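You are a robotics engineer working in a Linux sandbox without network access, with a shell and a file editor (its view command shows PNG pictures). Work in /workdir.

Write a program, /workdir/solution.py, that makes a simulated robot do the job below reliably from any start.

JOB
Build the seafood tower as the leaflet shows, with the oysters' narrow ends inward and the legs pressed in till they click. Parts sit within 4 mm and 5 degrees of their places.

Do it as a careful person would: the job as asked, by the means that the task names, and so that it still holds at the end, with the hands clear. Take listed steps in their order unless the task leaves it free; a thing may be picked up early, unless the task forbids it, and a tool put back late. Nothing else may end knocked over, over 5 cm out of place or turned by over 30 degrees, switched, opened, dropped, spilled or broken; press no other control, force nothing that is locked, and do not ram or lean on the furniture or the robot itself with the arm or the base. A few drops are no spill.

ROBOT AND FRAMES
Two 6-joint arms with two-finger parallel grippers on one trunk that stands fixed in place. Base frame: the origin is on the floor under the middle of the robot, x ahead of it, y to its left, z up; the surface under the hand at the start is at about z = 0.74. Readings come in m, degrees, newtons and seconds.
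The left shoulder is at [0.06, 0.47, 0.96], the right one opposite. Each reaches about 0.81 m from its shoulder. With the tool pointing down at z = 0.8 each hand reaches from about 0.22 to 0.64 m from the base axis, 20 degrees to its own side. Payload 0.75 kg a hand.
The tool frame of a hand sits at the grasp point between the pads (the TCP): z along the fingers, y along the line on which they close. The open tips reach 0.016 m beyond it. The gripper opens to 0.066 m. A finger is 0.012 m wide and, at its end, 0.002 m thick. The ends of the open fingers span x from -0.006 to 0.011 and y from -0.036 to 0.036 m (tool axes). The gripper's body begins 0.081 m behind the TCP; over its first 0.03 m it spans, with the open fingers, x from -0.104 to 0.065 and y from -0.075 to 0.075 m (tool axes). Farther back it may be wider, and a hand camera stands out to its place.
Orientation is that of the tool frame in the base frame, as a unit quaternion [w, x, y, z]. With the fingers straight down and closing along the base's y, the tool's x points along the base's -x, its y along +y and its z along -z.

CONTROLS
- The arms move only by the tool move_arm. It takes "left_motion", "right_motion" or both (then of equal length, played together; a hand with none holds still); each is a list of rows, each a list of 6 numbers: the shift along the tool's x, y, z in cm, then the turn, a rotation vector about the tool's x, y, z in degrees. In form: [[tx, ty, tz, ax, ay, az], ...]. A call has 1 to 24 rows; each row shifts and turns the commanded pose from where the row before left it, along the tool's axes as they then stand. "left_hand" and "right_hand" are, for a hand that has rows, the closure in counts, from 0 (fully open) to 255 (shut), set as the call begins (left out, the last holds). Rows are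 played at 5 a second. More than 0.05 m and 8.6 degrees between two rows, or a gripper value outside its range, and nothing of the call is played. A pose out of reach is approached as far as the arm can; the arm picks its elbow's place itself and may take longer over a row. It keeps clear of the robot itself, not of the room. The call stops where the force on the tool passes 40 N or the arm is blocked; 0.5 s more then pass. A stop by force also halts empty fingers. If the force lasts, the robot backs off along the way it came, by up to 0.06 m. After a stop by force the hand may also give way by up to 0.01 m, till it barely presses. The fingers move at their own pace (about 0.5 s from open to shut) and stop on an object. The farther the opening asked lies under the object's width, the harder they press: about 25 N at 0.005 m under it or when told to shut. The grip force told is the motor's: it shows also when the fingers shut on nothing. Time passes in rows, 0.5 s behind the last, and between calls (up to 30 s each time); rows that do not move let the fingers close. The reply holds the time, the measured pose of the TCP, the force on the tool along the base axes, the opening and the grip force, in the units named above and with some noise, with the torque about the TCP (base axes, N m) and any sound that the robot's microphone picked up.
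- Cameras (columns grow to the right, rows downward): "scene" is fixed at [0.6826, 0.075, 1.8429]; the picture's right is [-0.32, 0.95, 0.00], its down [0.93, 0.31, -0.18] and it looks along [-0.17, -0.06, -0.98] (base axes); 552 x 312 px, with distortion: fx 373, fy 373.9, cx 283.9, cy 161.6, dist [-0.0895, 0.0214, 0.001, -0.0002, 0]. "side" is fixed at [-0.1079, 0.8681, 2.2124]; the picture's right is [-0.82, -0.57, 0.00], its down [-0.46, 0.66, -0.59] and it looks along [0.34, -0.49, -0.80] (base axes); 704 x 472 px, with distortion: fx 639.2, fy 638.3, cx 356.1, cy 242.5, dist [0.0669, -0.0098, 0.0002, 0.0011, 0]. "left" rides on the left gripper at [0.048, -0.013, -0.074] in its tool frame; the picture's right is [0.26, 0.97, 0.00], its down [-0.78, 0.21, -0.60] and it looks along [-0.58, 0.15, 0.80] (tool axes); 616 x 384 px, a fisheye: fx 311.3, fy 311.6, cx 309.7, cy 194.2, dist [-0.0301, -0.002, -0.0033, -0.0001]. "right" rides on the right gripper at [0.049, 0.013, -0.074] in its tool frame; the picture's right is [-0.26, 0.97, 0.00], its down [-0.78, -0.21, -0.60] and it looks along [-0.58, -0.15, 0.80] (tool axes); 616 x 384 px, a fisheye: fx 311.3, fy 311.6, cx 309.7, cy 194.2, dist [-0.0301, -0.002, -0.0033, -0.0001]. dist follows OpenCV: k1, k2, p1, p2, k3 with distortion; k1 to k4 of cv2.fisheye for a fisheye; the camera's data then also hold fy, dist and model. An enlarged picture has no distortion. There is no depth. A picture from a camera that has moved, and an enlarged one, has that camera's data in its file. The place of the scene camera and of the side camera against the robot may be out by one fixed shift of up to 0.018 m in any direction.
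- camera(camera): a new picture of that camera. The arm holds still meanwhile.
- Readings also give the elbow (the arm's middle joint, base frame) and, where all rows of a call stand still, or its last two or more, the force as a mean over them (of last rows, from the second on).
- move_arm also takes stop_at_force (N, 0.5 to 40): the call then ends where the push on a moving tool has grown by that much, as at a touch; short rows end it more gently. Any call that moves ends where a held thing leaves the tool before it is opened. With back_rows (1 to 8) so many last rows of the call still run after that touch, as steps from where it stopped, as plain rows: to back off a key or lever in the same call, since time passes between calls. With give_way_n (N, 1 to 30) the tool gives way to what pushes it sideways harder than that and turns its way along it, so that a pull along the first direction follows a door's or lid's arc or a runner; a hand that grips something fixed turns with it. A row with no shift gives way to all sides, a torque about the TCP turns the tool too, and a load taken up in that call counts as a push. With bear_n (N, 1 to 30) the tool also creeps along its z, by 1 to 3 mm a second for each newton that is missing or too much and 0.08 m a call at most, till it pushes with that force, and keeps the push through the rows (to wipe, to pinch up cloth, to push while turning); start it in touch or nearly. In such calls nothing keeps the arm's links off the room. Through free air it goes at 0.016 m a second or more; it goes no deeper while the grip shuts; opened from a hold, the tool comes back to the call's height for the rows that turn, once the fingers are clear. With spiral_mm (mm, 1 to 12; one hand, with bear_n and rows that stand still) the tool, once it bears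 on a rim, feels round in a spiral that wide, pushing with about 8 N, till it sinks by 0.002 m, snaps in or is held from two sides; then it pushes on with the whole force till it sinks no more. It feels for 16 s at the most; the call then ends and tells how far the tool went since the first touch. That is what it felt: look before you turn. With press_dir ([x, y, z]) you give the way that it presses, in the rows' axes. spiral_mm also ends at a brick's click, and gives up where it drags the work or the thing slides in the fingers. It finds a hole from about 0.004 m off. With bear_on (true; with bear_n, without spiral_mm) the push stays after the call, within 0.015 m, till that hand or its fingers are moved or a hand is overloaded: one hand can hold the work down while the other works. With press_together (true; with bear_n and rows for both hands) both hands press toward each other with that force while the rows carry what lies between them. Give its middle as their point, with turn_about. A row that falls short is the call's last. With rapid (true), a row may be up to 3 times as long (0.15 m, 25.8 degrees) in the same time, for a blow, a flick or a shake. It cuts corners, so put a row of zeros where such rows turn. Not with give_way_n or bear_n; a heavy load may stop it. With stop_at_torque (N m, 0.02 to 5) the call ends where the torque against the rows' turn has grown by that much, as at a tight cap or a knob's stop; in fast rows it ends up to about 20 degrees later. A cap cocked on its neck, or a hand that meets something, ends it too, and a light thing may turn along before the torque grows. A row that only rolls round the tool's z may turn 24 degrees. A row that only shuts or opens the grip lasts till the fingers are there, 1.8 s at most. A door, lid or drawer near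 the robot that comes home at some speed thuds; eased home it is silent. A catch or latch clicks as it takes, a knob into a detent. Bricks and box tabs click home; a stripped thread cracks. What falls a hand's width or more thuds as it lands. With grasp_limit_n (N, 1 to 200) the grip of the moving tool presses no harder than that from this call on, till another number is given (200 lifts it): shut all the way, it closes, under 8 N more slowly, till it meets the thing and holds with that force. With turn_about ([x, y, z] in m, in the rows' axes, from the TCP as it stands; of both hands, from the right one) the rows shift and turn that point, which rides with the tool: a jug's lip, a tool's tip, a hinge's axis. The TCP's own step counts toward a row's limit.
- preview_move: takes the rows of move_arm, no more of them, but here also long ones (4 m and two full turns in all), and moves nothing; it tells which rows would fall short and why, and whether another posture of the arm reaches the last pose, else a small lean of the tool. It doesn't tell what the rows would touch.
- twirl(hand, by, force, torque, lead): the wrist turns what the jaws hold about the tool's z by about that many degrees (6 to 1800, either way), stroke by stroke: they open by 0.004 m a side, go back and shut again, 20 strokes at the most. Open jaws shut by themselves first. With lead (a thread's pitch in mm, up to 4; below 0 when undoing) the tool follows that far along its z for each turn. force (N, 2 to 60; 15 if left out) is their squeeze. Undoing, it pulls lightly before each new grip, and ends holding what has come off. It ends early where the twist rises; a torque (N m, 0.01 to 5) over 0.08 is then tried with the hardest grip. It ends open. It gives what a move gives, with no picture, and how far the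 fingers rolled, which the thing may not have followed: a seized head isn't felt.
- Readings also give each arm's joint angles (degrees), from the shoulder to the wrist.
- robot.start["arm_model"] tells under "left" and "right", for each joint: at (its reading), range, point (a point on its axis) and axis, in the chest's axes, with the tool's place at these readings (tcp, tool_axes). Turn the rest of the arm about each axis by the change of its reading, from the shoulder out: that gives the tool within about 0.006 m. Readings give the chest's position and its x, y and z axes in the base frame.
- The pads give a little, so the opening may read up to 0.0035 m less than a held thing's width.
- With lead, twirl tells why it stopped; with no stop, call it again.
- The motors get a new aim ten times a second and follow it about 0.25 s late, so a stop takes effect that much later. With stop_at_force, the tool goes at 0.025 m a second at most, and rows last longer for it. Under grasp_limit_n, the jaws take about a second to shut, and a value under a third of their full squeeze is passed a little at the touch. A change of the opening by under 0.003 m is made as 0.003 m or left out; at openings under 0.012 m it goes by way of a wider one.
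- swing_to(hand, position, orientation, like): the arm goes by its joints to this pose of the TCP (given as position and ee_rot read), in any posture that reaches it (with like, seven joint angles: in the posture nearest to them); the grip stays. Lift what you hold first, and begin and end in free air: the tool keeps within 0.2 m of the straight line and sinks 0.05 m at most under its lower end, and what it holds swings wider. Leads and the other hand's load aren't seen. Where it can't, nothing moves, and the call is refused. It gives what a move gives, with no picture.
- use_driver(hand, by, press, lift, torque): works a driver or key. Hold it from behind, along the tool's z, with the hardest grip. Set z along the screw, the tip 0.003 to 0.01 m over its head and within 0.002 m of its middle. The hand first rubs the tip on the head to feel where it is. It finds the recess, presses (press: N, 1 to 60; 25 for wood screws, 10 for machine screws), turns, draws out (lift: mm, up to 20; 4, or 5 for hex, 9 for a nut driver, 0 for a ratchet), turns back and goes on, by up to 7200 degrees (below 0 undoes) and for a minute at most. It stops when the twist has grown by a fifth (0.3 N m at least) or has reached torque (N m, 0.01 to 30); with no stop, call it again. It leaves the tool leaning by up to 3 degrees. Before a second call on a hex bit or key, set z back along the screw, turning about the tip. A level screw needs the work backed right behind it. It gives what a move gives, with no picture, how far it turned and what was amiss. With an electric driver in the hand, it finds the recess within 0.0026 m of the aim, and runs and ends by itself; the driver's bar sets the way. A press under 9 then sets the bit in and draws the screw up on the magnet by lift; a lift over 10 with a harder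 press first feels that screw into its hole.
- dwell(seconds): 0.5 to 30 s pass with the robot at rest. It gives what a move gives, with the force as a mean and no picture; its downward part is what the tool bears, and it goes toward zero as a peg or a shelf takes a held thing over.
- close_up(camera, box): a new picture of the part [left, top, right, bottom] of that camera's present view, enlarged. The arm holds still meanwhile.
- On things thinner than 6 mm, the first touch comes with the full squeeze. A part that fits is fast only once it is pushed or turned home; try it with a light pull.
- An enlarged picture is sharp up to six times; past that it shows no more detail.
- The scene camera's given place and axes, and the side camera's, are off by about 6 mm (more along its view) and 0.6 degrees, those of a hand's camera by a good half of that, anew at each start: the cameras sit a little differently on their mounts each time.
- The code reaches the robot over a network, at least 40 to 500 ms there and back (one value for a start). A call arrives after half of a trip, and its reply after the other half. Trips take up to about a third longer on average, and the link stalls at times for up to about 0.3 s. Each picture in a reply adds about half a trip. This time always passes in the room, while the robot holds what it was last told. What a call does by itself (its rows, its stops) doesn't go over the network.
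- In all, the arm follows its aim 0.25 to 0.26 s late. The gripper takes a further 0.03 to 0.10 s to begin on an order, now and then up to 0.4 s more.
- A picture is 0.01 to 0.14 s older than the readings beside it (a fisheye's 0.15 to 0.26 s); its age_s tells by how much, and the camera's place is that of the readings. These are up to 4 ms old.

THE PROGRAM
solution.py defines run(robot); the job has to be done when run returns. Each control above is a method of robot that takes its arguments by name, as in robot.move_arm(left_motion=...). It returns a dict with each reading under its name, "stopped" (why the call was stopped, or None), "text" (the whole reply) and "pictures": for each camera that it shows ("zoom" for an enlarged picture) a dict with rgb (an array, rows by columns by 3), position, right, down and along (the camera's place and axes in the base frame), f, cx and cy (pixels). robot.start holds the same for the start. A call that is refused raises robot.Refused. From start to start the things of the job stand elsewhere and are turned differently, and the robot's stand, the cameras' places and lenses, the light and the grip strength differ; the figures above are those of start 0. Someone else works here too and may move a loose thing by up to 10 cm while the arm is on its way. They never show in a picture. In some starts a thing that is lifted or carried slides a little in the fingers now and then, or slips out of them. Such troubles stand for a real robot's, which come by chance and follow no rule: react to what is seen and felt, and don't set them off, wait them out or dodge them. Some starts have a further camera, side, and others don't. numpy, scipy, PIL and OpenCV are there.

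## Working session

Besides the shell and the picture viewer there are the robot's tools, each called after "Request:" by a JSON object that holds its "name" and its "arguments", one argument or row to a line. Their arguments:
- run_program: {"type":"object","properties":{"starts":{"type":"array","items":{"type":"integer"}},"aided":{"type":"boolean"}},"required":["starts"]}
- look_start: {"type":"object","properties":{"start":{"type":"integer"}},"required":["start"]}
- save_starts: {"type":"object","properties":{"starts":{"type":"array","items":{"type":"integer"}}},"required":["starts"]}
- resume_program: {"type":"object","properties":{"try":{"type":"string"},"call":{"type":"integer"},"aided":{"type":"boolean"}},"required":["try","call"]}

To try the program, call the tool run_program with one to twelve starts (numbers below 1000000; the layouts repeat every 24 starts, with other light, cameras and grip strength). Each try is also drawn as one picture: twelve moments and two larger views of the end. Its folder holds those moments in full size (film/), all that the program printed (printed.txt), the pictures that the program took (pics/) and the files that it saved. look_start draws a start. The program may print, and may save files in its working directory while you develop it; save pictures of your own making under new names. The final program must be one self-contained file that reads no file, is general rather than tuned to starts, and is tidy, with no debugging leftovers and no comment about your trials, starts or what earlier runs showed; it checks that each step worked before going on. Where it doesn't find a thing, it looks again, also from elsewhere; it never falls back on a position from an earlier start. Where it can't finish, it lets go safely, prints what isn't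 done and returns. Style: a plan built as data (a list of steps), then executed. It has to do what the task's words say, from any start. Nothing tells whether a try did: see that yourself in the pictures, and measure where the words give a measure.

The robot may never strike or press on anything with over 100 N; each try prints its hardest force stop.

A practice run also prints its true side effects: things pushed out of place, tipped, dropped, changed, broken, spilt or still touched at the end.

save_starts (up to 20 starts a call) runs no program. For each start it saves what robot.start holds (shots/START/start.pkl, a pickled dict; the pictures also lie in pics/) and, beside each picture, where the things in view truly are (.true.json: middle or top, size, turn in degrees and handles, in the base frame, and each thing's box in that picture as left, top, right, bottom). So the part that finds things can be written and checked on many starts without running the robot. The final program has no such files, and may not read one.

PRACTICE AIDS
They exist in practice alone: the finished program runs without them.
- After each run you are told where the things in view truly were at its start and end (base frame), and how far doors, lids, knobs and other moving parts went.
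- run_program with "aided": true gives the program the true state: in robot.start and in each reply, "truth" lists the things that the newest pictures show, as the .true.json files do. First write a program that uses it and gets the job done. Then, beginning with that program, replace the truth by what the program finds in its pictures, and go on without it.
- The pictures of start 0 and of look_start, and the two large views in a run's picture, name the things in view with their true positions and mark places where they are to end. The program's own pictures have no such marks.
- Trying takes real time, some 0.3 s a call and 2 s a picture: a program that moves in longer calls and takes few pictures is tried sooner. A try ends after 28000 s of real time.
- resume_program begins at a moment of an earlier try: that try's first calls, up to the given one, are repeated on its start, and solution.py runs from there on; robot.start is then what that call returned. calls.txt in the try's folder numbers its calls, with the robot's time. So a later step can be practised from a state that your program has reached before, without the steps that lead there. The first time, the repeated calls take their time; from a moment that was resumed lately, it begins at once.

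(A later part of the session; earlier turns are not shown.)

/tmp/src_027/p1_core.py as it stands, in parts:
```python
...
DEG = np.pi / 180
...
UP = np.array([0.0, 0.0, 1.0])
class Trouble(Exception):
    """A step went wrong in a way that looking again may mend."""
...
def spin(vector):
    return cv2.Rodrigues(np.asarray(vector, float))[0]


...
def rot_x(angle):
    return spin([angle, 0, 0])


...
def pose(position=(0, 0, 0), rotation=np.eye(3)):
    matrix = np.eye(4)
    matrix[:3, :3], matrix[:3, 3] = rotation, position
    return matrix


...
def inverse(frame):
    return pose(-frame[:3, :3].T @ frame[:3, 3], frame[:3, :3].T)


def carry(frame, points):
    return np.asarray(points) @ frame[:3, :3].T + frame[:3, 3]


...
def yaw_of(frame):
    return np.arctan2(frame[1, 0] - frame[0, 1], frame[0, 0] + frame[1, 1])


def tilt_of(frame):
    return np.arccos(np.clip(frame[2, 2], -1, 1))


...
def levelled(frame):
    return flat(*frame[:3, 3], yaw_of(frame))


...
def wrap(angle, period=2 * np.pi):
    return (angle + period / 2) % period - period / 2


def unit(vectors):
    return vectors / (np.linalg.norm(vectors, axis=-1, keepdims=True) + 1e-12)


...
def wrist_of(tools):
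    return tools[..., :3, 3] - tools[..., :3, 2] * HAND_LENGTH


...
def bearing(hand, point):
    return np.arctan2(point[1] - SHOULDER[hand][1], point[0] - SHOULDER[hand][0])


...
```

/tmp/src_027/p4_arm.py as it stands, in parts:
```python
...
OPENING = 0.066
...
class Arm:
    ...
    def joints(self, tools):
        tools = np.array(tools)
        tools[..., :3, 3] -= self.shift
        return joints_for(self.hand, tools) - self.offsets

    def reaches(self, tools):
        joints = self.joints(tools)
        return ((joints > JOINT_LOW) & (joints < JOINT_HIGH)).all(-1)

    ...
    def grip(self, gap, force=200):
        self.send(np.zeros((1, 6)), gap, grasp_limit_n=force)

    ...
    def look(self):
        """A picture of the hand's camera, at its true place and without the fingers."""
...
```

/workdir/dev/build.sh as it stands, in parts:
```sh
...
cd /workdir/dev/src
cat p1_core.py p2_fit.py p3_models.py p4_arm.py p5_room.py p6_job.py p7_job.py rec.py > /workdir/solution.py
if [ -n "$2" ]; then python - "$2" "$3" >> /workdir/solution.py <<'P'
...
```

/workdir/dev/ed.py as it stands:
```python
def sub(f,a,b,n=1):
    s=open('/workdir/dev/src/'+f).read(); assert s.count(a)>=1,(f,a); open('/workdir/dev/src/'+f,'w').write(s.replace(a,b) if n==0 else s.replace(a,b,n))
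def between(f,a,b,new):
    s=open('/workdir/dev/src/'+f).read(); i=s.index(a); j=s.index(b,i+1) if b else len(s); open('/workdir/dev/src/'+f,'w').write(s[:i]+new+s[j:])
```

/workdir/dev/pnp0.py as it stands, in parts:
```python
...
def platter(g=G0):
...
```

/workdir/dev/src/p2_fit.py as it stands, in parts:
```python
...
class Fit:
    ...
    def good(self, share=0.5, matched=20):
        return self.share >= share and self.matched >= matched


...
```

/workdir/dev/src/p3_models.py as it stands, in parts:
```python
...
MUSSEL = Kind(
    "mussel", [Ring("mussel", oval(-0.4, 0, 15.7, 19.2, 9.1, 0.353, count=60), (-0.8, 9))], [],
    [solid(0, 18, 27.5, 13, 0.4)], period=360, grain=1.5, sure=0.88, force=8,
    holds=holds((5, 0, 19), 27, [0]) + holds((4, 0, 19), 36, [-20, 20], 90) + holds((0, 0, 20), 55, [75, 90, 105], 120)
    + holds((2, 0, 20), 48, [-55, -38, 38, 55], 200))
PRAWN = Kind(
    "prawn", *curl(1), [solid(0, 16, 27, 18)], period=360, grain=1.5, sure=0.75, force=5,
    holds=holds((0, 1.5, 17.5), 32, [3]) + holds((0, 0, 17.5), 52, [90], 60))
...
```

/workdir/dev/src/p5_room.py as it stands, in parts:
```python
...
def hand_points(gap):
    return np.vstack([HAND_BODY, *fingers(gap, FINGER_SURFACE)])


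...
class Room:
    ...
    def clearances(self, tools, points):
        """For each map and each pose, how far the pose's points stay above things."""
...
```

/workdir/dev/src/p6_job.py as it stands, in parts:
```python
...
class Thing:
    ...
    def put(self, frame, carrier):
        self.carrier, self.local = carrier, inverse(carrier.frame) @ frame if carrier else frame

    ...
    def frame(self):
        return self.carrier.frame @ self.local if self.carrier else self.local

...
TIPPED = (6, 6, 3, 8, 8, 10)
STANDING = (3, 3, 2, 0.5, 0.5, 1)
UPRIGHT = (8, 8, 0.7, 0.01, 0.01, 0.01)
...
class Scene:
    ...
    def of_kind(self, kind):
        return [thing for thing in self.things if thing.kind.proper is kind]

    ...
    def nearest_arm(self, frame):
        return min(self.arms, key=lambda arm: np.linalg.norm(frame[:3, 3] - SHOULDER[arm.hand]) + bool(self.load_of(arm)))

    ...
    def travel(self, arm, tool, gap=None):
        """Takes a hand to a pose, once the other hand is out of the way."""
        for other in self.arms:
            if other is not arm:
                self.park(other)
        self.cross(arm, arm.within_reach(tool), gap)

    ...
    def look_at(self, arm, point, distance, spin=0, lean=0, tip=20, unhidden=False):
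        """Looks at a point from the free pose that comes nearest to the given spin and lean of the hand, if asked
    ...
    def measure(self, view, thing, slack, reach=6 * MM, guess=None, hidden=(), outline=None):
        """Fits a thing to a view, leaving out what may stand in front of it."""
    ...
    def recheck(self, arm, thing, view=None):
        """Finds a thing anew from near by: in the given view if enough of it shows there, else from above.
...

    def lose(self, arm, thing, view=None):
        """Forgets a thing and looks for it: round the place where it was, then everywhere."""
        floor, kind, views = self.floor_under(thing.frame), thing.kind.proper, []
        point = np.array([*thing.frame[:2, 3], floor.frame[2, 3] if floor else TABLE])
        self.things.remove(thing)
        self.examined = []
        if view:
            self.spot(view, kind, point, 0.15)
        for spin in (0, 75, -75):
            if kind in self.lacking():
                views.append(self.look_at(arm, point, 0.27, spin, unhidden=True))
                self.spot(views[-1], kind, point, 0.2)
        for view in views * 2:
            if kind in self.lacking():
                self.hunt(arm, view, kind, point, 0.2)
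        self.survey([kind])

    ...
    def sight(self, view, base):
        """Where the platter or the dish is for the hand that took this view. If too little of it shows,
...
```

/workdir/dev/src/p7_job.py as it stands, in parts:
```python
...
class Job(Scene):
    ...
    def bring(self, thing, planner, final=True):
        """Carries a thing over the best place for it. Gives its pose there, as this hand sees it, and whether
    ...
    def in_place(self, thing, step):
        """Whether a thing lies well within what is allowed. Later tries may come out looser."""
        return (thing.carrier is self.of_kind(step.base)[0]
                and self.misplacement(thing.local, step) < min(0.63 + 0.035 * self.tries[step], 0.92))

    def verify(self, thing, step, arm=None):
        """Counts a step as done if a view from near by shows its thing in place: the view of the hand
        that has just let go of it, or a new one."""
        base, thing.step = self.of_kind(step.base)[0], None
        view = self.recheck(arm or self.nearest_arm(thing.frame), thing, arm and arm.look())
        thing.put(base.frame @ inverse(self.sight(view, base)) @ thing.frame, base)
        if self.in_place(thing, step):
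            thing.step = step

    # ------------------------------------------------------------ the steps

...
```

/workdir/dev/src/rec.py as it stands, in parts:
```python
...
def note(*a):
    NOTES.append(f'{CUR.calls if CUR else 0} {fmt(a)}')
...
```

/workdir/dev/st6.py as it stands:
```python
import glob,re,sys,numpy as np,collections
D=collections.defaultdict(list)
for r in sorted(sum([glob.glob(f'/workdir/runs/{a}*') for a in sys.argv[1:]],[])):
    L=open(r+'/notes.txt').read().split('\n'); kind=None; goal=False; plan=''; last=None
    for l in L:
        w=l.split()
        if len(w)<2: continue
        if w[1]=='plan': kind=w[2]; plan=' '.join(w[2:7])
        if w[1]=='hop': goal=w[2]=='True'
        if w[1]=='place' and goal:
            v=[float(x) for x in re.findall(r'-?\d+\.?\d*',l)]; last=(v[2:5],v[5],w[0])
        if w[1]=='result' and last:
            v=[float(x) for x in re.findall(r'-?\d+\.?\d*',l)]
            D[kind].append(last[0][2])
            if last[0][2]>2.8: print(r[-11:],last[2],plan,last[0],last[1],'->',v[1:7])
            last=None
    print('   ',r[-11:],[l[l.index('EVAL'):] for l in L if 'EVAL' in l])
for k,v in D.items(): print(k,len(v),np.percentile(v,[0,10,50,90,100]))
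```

```bash
cd /workdir/dev; sed -i 's/last=(v\[2:5\],v\[5\],w\[0\])/last=(v[2:5],v[5:],w[0])/' st6.py; python st6.py 025 026 030
```

```text
025_start51 451 leg right 0 0 0.00 [-0.59, -0.12, 17.14] [] -> [-1.09, -0.5, -1.3, -0.16, -0.01, 0.7]
025_start51 601 mussel left -32 0 15.44 [0.52, -1.38, 4.44] [] -> [0.49, 0.09, 0.31, 0.25, 0.02, -2.05]
025_start51 624 mussel left 15 0 4.50 [1.38, -0.91, 6.28] [] -> [-0.18, -0.03, -0.3, -0.11, -0.03, 0.53]
    025_start51 ['EVAL sa1 1.4mm 0deg z0 t0 | oy6 2.4mm 2deg z0 t0 | le3 2.5mm 0deg z0 t0 | sm1 0.9mm 0deg z0 t0 | pr2 2.5mm 1deg z2 t0 | mu2 1.9mm 1deg z2 t0']
025_start52 532 leg right 0 0 0.00 [-0.76, -0.26, 17.34] [] -> [0.14, 0.91, -0.78, 0.04, -0.25, 0.25]
025_start52 647 prawn right 5 0 9.90 [1.0, 0.65, 4.19] [] -> [-1.17, -0.68, 0.79, 0.01, 0.2, -1.5]
025_start52 668 prawn left -10 0 7.59 [0.0, -1.19, 4.8] [] -> [-1.39, 0.08, 0.31, 0.06, 0.04, 0.5]
025_start52 787 mussel right 5 0 3.06 [1.19, -0.34, 4.54] [] -> [0.18, 0.71, 0.57, -0.18, -0.05, -1.29]
    025_start52 ['EVAL sa1 2.2mm 0deg z0 t0 | oy6 3.1mm 2deg z0 t0 | le3 2.3mm 0deg z0 t0 | sm1 1.2mm 0deg z0 t0 | pr2 1.4mm 1deg z2 t0 | mu2 1.8mm 12deg z2 t0']
    025_start53 ['EVAL sa1 1.0mm 0deg z0 t0 | oy6 3.4mm 3deg z0 t0 | le3 2.5mm 0deg z0 t0 | sm1 299.6mm 6deg z127 t0 | pr2 618.0mm 123deg z10 t0 | mu2 689.6mm 113deg z14 t0']
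    025_start54 ['EVAL sa1 1.0mm 0deg z0 t0 | oy6 5.9mm 11deg z0 t0 | le3 39.0mm 0deg z4 t13 | sm1 286.4mm 1deg z127 t0 | pr2 640.6mm 124deg z10 t0 | mu2 623.4mm 145deg z10 t0']
025_start55 437 leg right 0 0 0.00 [1.47, 0.76, 18.89] [] -> [1.56, 0.65, -0.62, -0.13, 0.11, 0.19]
025_start55 557 prawn left -5 0 4.22 [0.12, -0.24, 3.44] [] -> [0.32, 1.11, -0.45, 0.01, 0.22, -2.21]
025_start55 600 prawn right -5 5 31.38 [0.88, 0.3, 4.23] [] -> [0.21, -0.31, 0.9, -0.02, -0.19, -0.92]
025_start55 658 mussel right -5 0 7.00 [0.61, -0.72, 2.85] [] -> [-0.34, 0.96, 0.71, -0.04, -0.02, -1.43]
    025_start55 ['EVAL sa1 0.0mm 0deg z0 t0 | oy6 2.4mm 2deg z0 t0 | le3 1.5mm 0deg z0 t0 | sm1 2.7mm 0deg z0 t0 | pr2 1.8mm 1deg z2 t0 | mu2 269.3mm 58deg z147 t83']
025_start56 70 sauce pot right 5 0 [1.95, 1.99, 4.16] [] -> [0.78, 1.75, 1.66, 0.19, -0.03, -0.12]
025_start56 91 oyster left 40 0 22.00 [1.11, -1.31, 4.92] [] -> [-0.62, 0.32, -0.45, -0.18, 0.13, 6.0]
025_start56 301 lemon half right 20 0 [0.54, 0.76, 2.97] [] -> [1.36, -0.37, 1.29, -0.29, -0.37, 165.14]
025_start56 436 leg right 0 0 0.00 [0.23, 0.96, 16.64] [] -> [-1.24, -0.28, -0.83, 0.29, -0.33, 2.31]
    025_start56 ['EVAL sa1 2.8mm 0deg z2 t8 | oy6 3.0mm 2deg z0 t0 | le3 2.0mm 0deg z0 t0 | sm1 1.5mm 0deg z0 t0 | pr2 5.4mm 2deg z13 t8 | mu2 438.9mm 168deg z141 t0']
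025_start58 418 leg right 0 0 0.00 [0.18, 0.92, 16.84] [] -> [-1.87, -1.74, -0.8, -0.13, -0.12, -0.25]
    025_start58 ['EVAL sa1 1.4mm 0deg z0 t0 | oy6 3.0mm 1deg z0 t0 | le3 2.8mm 0deg z0 t0 | sm1 0.5mm 0deg z0 t0 | pr2 2.4mm 1deg z2 t0 | mu2 1.5mm 1deg z2 t0']
025_start60 424 leg right 0 0 0.00 [-0.16, 0.04, 18.18] [] -> [-1.6, -0.77, -0.84, 0.03, -0.02, -0.91]
025_start60 501 prawn left -10 0 2.50 [0.24, -0.25, 2.91] [] -> [-0.26, -0.21, 0.21, -0.1, 0.14, -0.5]
025_start60 706 mussel right 10 0 2.50 [1.75, 0.2, 3.87] [] -> [1.29, 0.91, 0.41, -0.08, 0.02, -3.13]
    025_start60 ['EVAL sa1 1.0mm 0deg z0 t0 | oy6 2.4mm 1deg z0 t0 | le3 2.4mm 0deg z0 t0 | sm1 0.7mm 0deg z0 t0 | pr2 2.2mm 2deg z2 t0 | mu2 3.1mm 3deg z2 t0']
025_start62 420 leg right 0 0 0.00 [1.85, 1.66, 19.27] [] -> [-0.57, 0.46, -0.69, 0.2, 0.14, 0.47]
025_start62 553 prawn right -5 0 5.26 [0.89, -0.66, 2.86] [] -> [0.99, 0.45, 0.92, 0.03, 0.21, -1.26]
    025_start62 ['EVAL sa1 1.0mm 0deg z0 t7 | oy6 2.0mm 1deg z0 t0 | le3 2.0mm 0deg z0 t0 | sm1 0.5mm 0deg z0 t0 | pr2 5.6mm 6deg z2 t0 | mu2 27.9mm 27deg z6 t44']
025_start63 283 oyster left 0 0 0.00 [0.65, -0.06, 3.25] [] -> [-2.22, -1.32, -0.93, 0.05, -0.37, 2.91]
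025_start63 483 leg right 0 0 0.00 [-0.67, -1.26, 17.01] [] -> [1.27, 0.66, -1.07, -0.13, -0.24, 1.85]
025_start63 586 prawn right 0 0 8.78 [1.43, 0.76, 3.71] [] -> [0.92, 0.17, 0.61, -0.16, -0.1, -1.4]
025_start63 631 prawn right 0 0 7.21 [1.29, 0.79, 3.72] [] -> [-0.97, -0.59, 0.43, -0.05, 0.2, -0.15]
025_start63 652 prawn left -5 0 1.00 [0.69, -0.16, 4.28] [] -> [0.84, 0.02, -0.32, -0.06, 0.26, -0.71]
025_start63 697 mussel right 0 0 5.56 [1.02, -0.16, 5.21] [] -> [-0.15, 0.89, 0.73, 0.01, 0.14, 0.0]
025_start63 719 mussel left 25 -5 19.38 [-0.07, 0.44, 5.09] [] -> [1.65, -0.27, -0.37, -0.09, -0.03, 1.12]
025_start63 760 mussel right -10 0 10.14 [1.23, 0.3, 3.19] [] -> [-1.04, -1.15, 0.93, 0.01, 0.03, 0.17]
    025_start63 ['EVAL sa1 1.4mm 0deg z0 t0 | oy6 3.5mm 3deg z0 t0 | le3 1.7mm 0deg z0 t0 | sm1 1.5mm 0deg z0 t0 | pr2 2.4mm 0deg z2 t0 | mu2 1.9mm 1deg z2 t0']
025_start64 84 oyster right 0 0 0.00 [0.44, 0.73, 2.87] [] -> [-1.19, 1.49, -1.25, -0.31, -0.1, -4.15]
025_start64 518 leg right 0 0 0.00 [-0.64, -0.4, 18.32] [] -> [0.95, 0.96, -0.44, 0.01, 0.3, 2.93]
025_start64 685 prawn left -10 0 6.19 [0.88, -0.58, 4.01] [] -> [0.06, 0.36, 0.11, -0.05, 0.08, 0.2]
025_start64 711 mussel left -40 0 22.00 [0.4, -1.03, 3.55] [] -> [1.13, -0.91, -0.26, 0.12, -0.14, 2.65]
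    025_start64 ['EVAL sa1 2.2mm 0deg z0 t0 | oy6 2.1mm 3deg z0 t0 | le3 2.1mm 0deg z0 t0 | sm1 1.5mm 0deg z0 t0 | pr2 2.4mm 1deg z2 t0 | mu2 345.6mm 168deg z141 t0']
025_start65 281 oyster left 15 0 4.50 [0.92, -1.43, 4.13] [] -> [-1.46, -2.47, -0.81, -0.18, -0.07, 1.16]
025_start65 524 leg right 0 0 0.00 [0.61, 0.14, 16.86] [] -> [-0.5, 0.89, -0.79, 0.09, -0.23, 0.24]
    025_start65 ['EVAL sa1 1.4mm 0deg z0 t0 | oy6 2.0mm 2deg z0 t0 | le3 1.7mm 0deg z0 t0 | sm1 1.9mm 0deg z0 t0 | pr2 1.5mm 2deg z2 t0 | mu2 2.7mm 1deg z2 t0']
026_start52 483 leg right 0 0 0.00 [0.52, 0.66, 18.13] [1.2] -> [0.23, 0.48, -0.66, -0.01, -0.08, 0.35]
026_start52 651 prawn right 0 0 6.00 [-1.33, -0.35, 3.31] [4.8] -> [1.04, -1.61, 0.52, 0.03, 0.04, -0.36]
026_start52 672 prawn left -10 0 7.34 [0.04, -0.02, 4.07] [-1.4] -> [0.5, -1.28, 0.32, -0.03, 0.04, 0.17]
026_start52 721 mussel right 15 0 4.50 [-0.02, -0.75, 3.79] [-0.4] -> [0.39, 0.46, 1.04, -0.12, -0.04, 0.16]
026_start52 761 mussel right -20 0 13.00 [1.02, 1.57, 3.63] [2.5] -> [1.18, -0.2, 0.54, 0.09, 0.0, -0.16]
    026_start52 ['EVAL sa1 0.0mm 0deg z0 t0 | oy6 2.3mm 1deg z0 t0 | le3 1.4mm 0deg z0 t0 | sm1 1.5mm 0deg z0 t0 | pr2 3.3mm 1deg z2 t0 | mu2 1.0mm 0deg z2 t0']
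026_start53 195 oyster right -25 0 10.00 [1.41, 1.12, 4.81] [-0.7] -> [-1.08, 0.06, -1.37, -0.31, -0.12, -1.92]
026_start53 469 leg right 0 0 0.00 [0.33, 0.51, 17.61] [-1.3] -> [1.29, 0.53, -0.67, 0.04, 0.03, 0.52]
026_start53 639 prawn left -10 0 2.50 [-0.42, -0.18, 4.73] [1.0] -> [0.29, 1.11, 0.15, -0.04, 0.18, -0.11]
    026_start53 ['EVAL sa1 1.0mm 0deg z0 t0 | oy6 1.9mm 3deg z0 t0 | le3 2.8mm 0deg z0 t0 | sm1 2.1mm 1deg z0 t0 | pr2 3.5mm 0deg z2 t0 | mu2 1.9mm 2deg z2 t0']
026_start54 440 leg right 0 0 0.00 [0.21, 0.24, 17.96] [-0.9] -> [0.47, 1.13, -1.21, 0.19, -0.03, 0.95]
026_start54 580 prawn right 5 5 16.96 [0.69, -0.1, 3.36] [-0.3] -> [-0.1, -0.08, 0.09, 0.03, -0.03, -0.4]
026_start54 601 prawn left -10 0 2.55 [0.62, -1.27, 4.13] [2.7] -> [-1.26, 0.44, 0.54, 0.07, 0.06, -0.97]
026_start54 628 mussel left -40 0 22.70 [-0.24, -1.71, 4.02] [2.4] -> [1.61, 0.06, 1.84, -0.03, 0.16, -0.22]
026_start54 655 mussel left 35 -5 26.88 [1.27, -1.27, 5.13] [6.2] -> [0.49, -0.31, 1.32, 0.16, -0.02, 5.29]
026_start54 674 mussel right -15 0 10.63 [0.04, 0.93, 3.26] [0.8] -> [1.69, -0.22, 0.66, -0.02, -0.02, 1.87]
    026_start54 ['EVAL sa1 1.4mm 0deg z0 t0 | oy6 2.6mm 1deg z0 t0 | le3 1.4mm 0deg z0 t0 | sm1 1.8mm 0deg z0 t0 | pr2 1.5mm 1deg z2 t0 | mu2 2.1mm 2deg z2 t0']
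026_start56 435 leg right 0 0 0.00 [-0.49, 0.77, 17.32] [-1.7] -> [-0.6, -1.02, -0.94, 0.22, -0.16, 0.49]
    026_start56 ['EVAL sa1 0.0mm 0deg z0 t0 | oy6 2.1mm 1deg z0 t0 | le3 2.0mm 0deg z0 t0 | sm1 1.7mm 0deg z0 t0 | pr2 377.2mm 86deg z143 t172 | mu2 439.8mm 168deg z141 t0']
026_start57 416 leg right 0 0 0.00 [-0.5, -0.72, 16.93] [-0.9] -> [-0.63, 1.07, -0.81, 0.01, 0.21, 0.23]
026_start57 487 prawn left 37 0 19.69 [0.92, -0.44, 3.7] [1.4] -> [-0.21, 0.73, 0.34, 0.35, 0.16, -2.44]
026_start57 531 prawn left 0 0 0.00 [-0.01, -1.02, 3.45] [1.5] -> [0.26, 0.82, -0.52, -0.04, 0.13, -0.94]
    026_start57 ['EVAL sa1 1.4mm 0deg z0 t0 | oy6 2.2mm 1deg z0 t0 | le3 1.4mm 0deg z0 t0 | sm1 1.8mm 0deg z0 t0 | pr2 2.6mm 1deg z2 t0 | mu2 2.2mm 1deg z2 t0']
026_start62 435 leg right 0 0 0.00 [-1.33, -0.72, 17.65] [-2.7] -> [-1.0, 0.79, -0.59, 0.25, 0.04, 0.75]
026_start62 577 prawn right 0 0 0.00 [0.58, 0.32, 4.86] [2.4] -> [0.09, 0.05, 0.96, 0.01, -0.02, 0.23]
026_start62 625 mussel left -35 -5 35.26 [-0.27, -0.3, 6.01] [0.0] -> [1.17, 0.38, 0.25, -0.19, 0.05, -0.75]
    026_start62 ['EVAL sa1 1.0mm 0deg z0 t0 | oy6 2.4mm 2deg z0 t0 | le3 2.7mm 0deg z0 t0 | sm1 0.5mm 0deg z0 t0 | pr2 1.8mm 1deg z2 t0 | mu2 2.4mm 3deg z2 t0']
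026_start64 459 leg right 0 0 0.00 [-0.51, -0.41, 17.52] [-1.9] -> [0.75, 0.52, -1.15, 0.12, 0.16, -0.18]
026_start64 595 prawn right 0 0 2.69 [1.01, 0.02, 4.9] [5.3] -> [0.46, -0.94, -0.06, -0.01, 0.13, -0.38]
026_start64 616 prawn left -10 0 6.49 [-0.2, -1.25, 3.08] [2.4] -> [-0.06, 1.0, -0.19, 0.02, -0.06, -0.57]
026_start64 646 mussel left -40 0 22.00 [0.02, 0.35, 2.99] [0.1] -> [0.94, -0.55, 1.16, 0.01, 0.1, -0.02]
    026_start64 ['EVAL sa1 0.0mm 0deg z0 t0 | oy6 1.9mm 1deg z0 t0 | le3 2.1mm 0deg z0 t0 | sm1 1.6mm 0deg z0 t0 | pr2 2.9mm 1deg z2 t0 | mu2 2.2mm 3deg z2 t0']
026_start66 429 leg right 0 0 0.00 [1.02, -0.88, 18.76] [-0.5] -> [-0.27, -0.63, -0.53, -0.17, -0.07, 0.07]
    026_start66 ['EVAL sa1 1.4mm 0deg z0 t0 | oy6 3.0mm 1deg z0 t0 | le3 2.2mm 0deg z0 t0 | sm1 1.1mm 0deg z0 t0 | pr2 0.8mm 1deg z2 t0 | mu2 2.0mm 0deg z2 t0']
026_start67 513 leg right 0 0 0.00 [-0.39, -0.21, 17.5] [-1.7] -> [0.75, 0.55, -0.79, 0.03, -0.08, 0.35]
026_start67 654 prawn right 5 0 1.28 [0.92, 0.92, 4.38] [3.1] -> [-1.09, -1.23, 0.67, 0.02, 0.0, 0.24]
026_start67 778 mussel right -5 0 2.17 [-0.17, 0.46, 4.11] [5.0] -> [0.48, -0.61, 0.55, 0.02, -0.01, -0.07]
    026_start67 ['EVAL sa1 0.0mm 0deg z0 t0 | oy6 3.3mm 1deg z0 t0 | le3 2.0mm 0deg z0 t0 | sm1 1.5mm 0deg z0 t0 | pr2 2.4mm 0deg z2 t0 | mu2 1.2mm 1deg z2 t0']
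026_start68 401 leg right 0 0 0.00 [-0.19, 0.71, 18.13] [-0.6] -> [-1.17, 0.73, -0.76, -0.17, -0.06, 1.38]
026_start68 560 prawn right 0 0 0.00 [0.34, 0.33, 2.93] [2.0] -> [-0.25, -0.23, -0.07, 0.01, 0.01, -1.81]
    026_start68 ['EVAL sa1 0.0mm 0deg z0 t0 | oy6 3.0mm 1deg z0 t0 | le3 2.5mm 0deg z0 t0 | sm1 1.0mm 0deg z0 t0 | pr2 1.4mm 2deg z2 t0 | mu2 1.9mm 1deg z2 t0']
026_start69 461 leg right 0 0 0.00 [-0.23, 1.43, 18.36] [-2.4] -> [-0.92, -0.35, -1.25, -0.39, 0.03, 0.55]
026_start69 562 prawn right -30 0 16.61 [1.1, 1.15, 3.52] [0.9] -> [1.14, 1.85, 0.4, -0.03, 0.11, -2.08]
    026_start69 ['EVAL sa1 0.0mm 0deg z0 t0 | oy6 2.5mm 1deg z0 t0 | le3 1.3mm 0deg z0 t0 | sm1 0.8mm 0deg z0 t0 | pr2 1.4mm 1deg z2 t0 | mu2 0.7mm 1deg z2 t0']
026_start70 479 leg right 0 0 0.00 [0.33, 0.57, 16.19] [-1.4] -> [-0.09, -0.42, -0.93, -0.02, -0.09, 0.27]
026_start70 623 prawn left 35 0 17.50 [0.36, -1.63, 3.73] [0.5] -> [0.36, 1.27, 0.48, -0.09, -0.22, -1.44]
026_start70 756 mussel right 0 5 9.38 [1.39, 0.37, 4.38] [0.5] -> [0.69, 0.81, 0.65, -0.05, -0.01, -1.62]
    026_start70 ['EVAL sa1 1.4mm 0deg z0 t0 | oy6 1.8mm 2deg z0 t0 | le3 2.5mm 0deg z0 t0 | sm1 1.3mm 0deg z0 t0 | pr2 1.8mm 1deg z2 t0 | mu2 2.7mm 0deg z2 t0']
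030_start56 713 mussel left 15 0 4.50 [0.66, -0.5, 6.2] [2.7] -> [1.15, 0.53, 1.68, 0.12, -0.01, -0.35]
    030_start56 ['EVAL sa1 0.0mm 0deg z0 t0 | oy6 2.1mm 1deg z0 t0 | le3 2.0mm 0deg z0 t0 | sm1 1.7mm 0deg z0 t0 | pr2 3.3mm 3deg z2 t0 | mu2 3.3mm 1deg z2 t17']
sauce 24 [-1.07  -0.907 -0.07   1.038  4.16 ]
oyster 158 [-2.58  -1.406 -0.265  1.506  4.92 ]
lemon 74 [-1.44  -0.907 -0.065  1.292  2.97 ]
leg 22 [16.19  16.842 17.565 18.72  19.27 ]
prawn 72 [-0.78  -0.157  1.93   4.184  4.9  ]
mussel 60 [0.02  0.6   1.82  4.595 6.28 ]
```

```bash
cd /workdir/dev; cat > e.py <<'E'
from ed import *
sub('p6_job.py','''STANDING = (3''','''ROLLED = (4, 4, 3, 20, 2, 3)
STANDING = (3''')
sub('p6_job.py','''    def lose(self''','''    def note_roll(self, arm, thing):
        """Looks whether a thing is tilted about its long axis, which only shows from the side."""
        top = thing.kind.face[0].points[0, 2] * UP
        across = wrap(bearing(arm.hand, thing.frame[:3, 3]) - yaw_of(thing.frame) - 90 * DEG, np.pi)
        view = self.look_at(arm, carry(thing.frame, top), 0.15, across / DEG, tip=-10, unhidden=True)
        fit = self.measure(view, thing, ROLLED)
        roll = np.arcsin(fit.frame[2, 1])
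        note("roll", roll / DEG, fit.share, fit.shown, unit(carry(inverse(thing.frame), view.frame[:3, 3])))  # dev
        if fit.good(0.7, 30) and abs(roll) > 9 * DEG:
            thing.put(levelled(thing.frame) @ pose(top, rot_x(roll)) @ pose(-top), thing.carrier)

    def lose(self''')
between('p7_job.py','''        base, thing.step = self.of_kind(step.base)[0], None''','''        if self.in_place(thing, step):
            thing.step = step''','''        base, thing.step = self.of_kind(step.base)[0], None
        arm, view = arm or self.nearest_arm(thing.frame), arm and arm.look()
        view = self.recheck(arm, thing, view)
        thing.put(base.frame @ inverse(self.sight(view, base)) @ thing.frame, base)
        if thing.kind is MUSSEL and self.in_place(thing, step):
            self.note_roll(arm, thing)
''')
E
python e.py; cat > src/x_fall.py <<'E'
def setup(job):
    rng = np.random.default_rng(int(job.platter.frame[0, 3] * 1e6)); left = {PRAWN: 1, MUSSEL: 2}; bring = job.bring
    def dropping(thing, planner, final=True):
        arm = thing.carrier
        if left.get(thing.kind) and thing.taken_from[2, 3] < .75 and rng.random() < .7:
            room = job.room(); p = thing.frame[:3, 3] + [0, 0, .14]
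            for _ in range(400):
                R = spin(unit(rng.normal(size=3) * [1, 1, 0]) * rng.uniform(50, 120) * DEG) @ arm.frame[:3, :3]; tool = pose(p, R)
                if arm.reaches(tool) and arm.joints(tool)[2] > 40 * DEG and room.clearances(tool, hand_points(OPENING)).min() > .03 and wrist_of(tool)[0] > .3:
                    left[thing.kind] -= 1
                    job.travel(arm, tool); arm.grip(OPENING); arm.grip(0); note('DROP', thing.kind.name, tilt_of(thing.frame) / DEG)
                    raise Trouble('injected drop')
        return bring(thing, planner, final)
    job.bring = dropping
E
./build.sh x_fall
```

```text
(no output)
```

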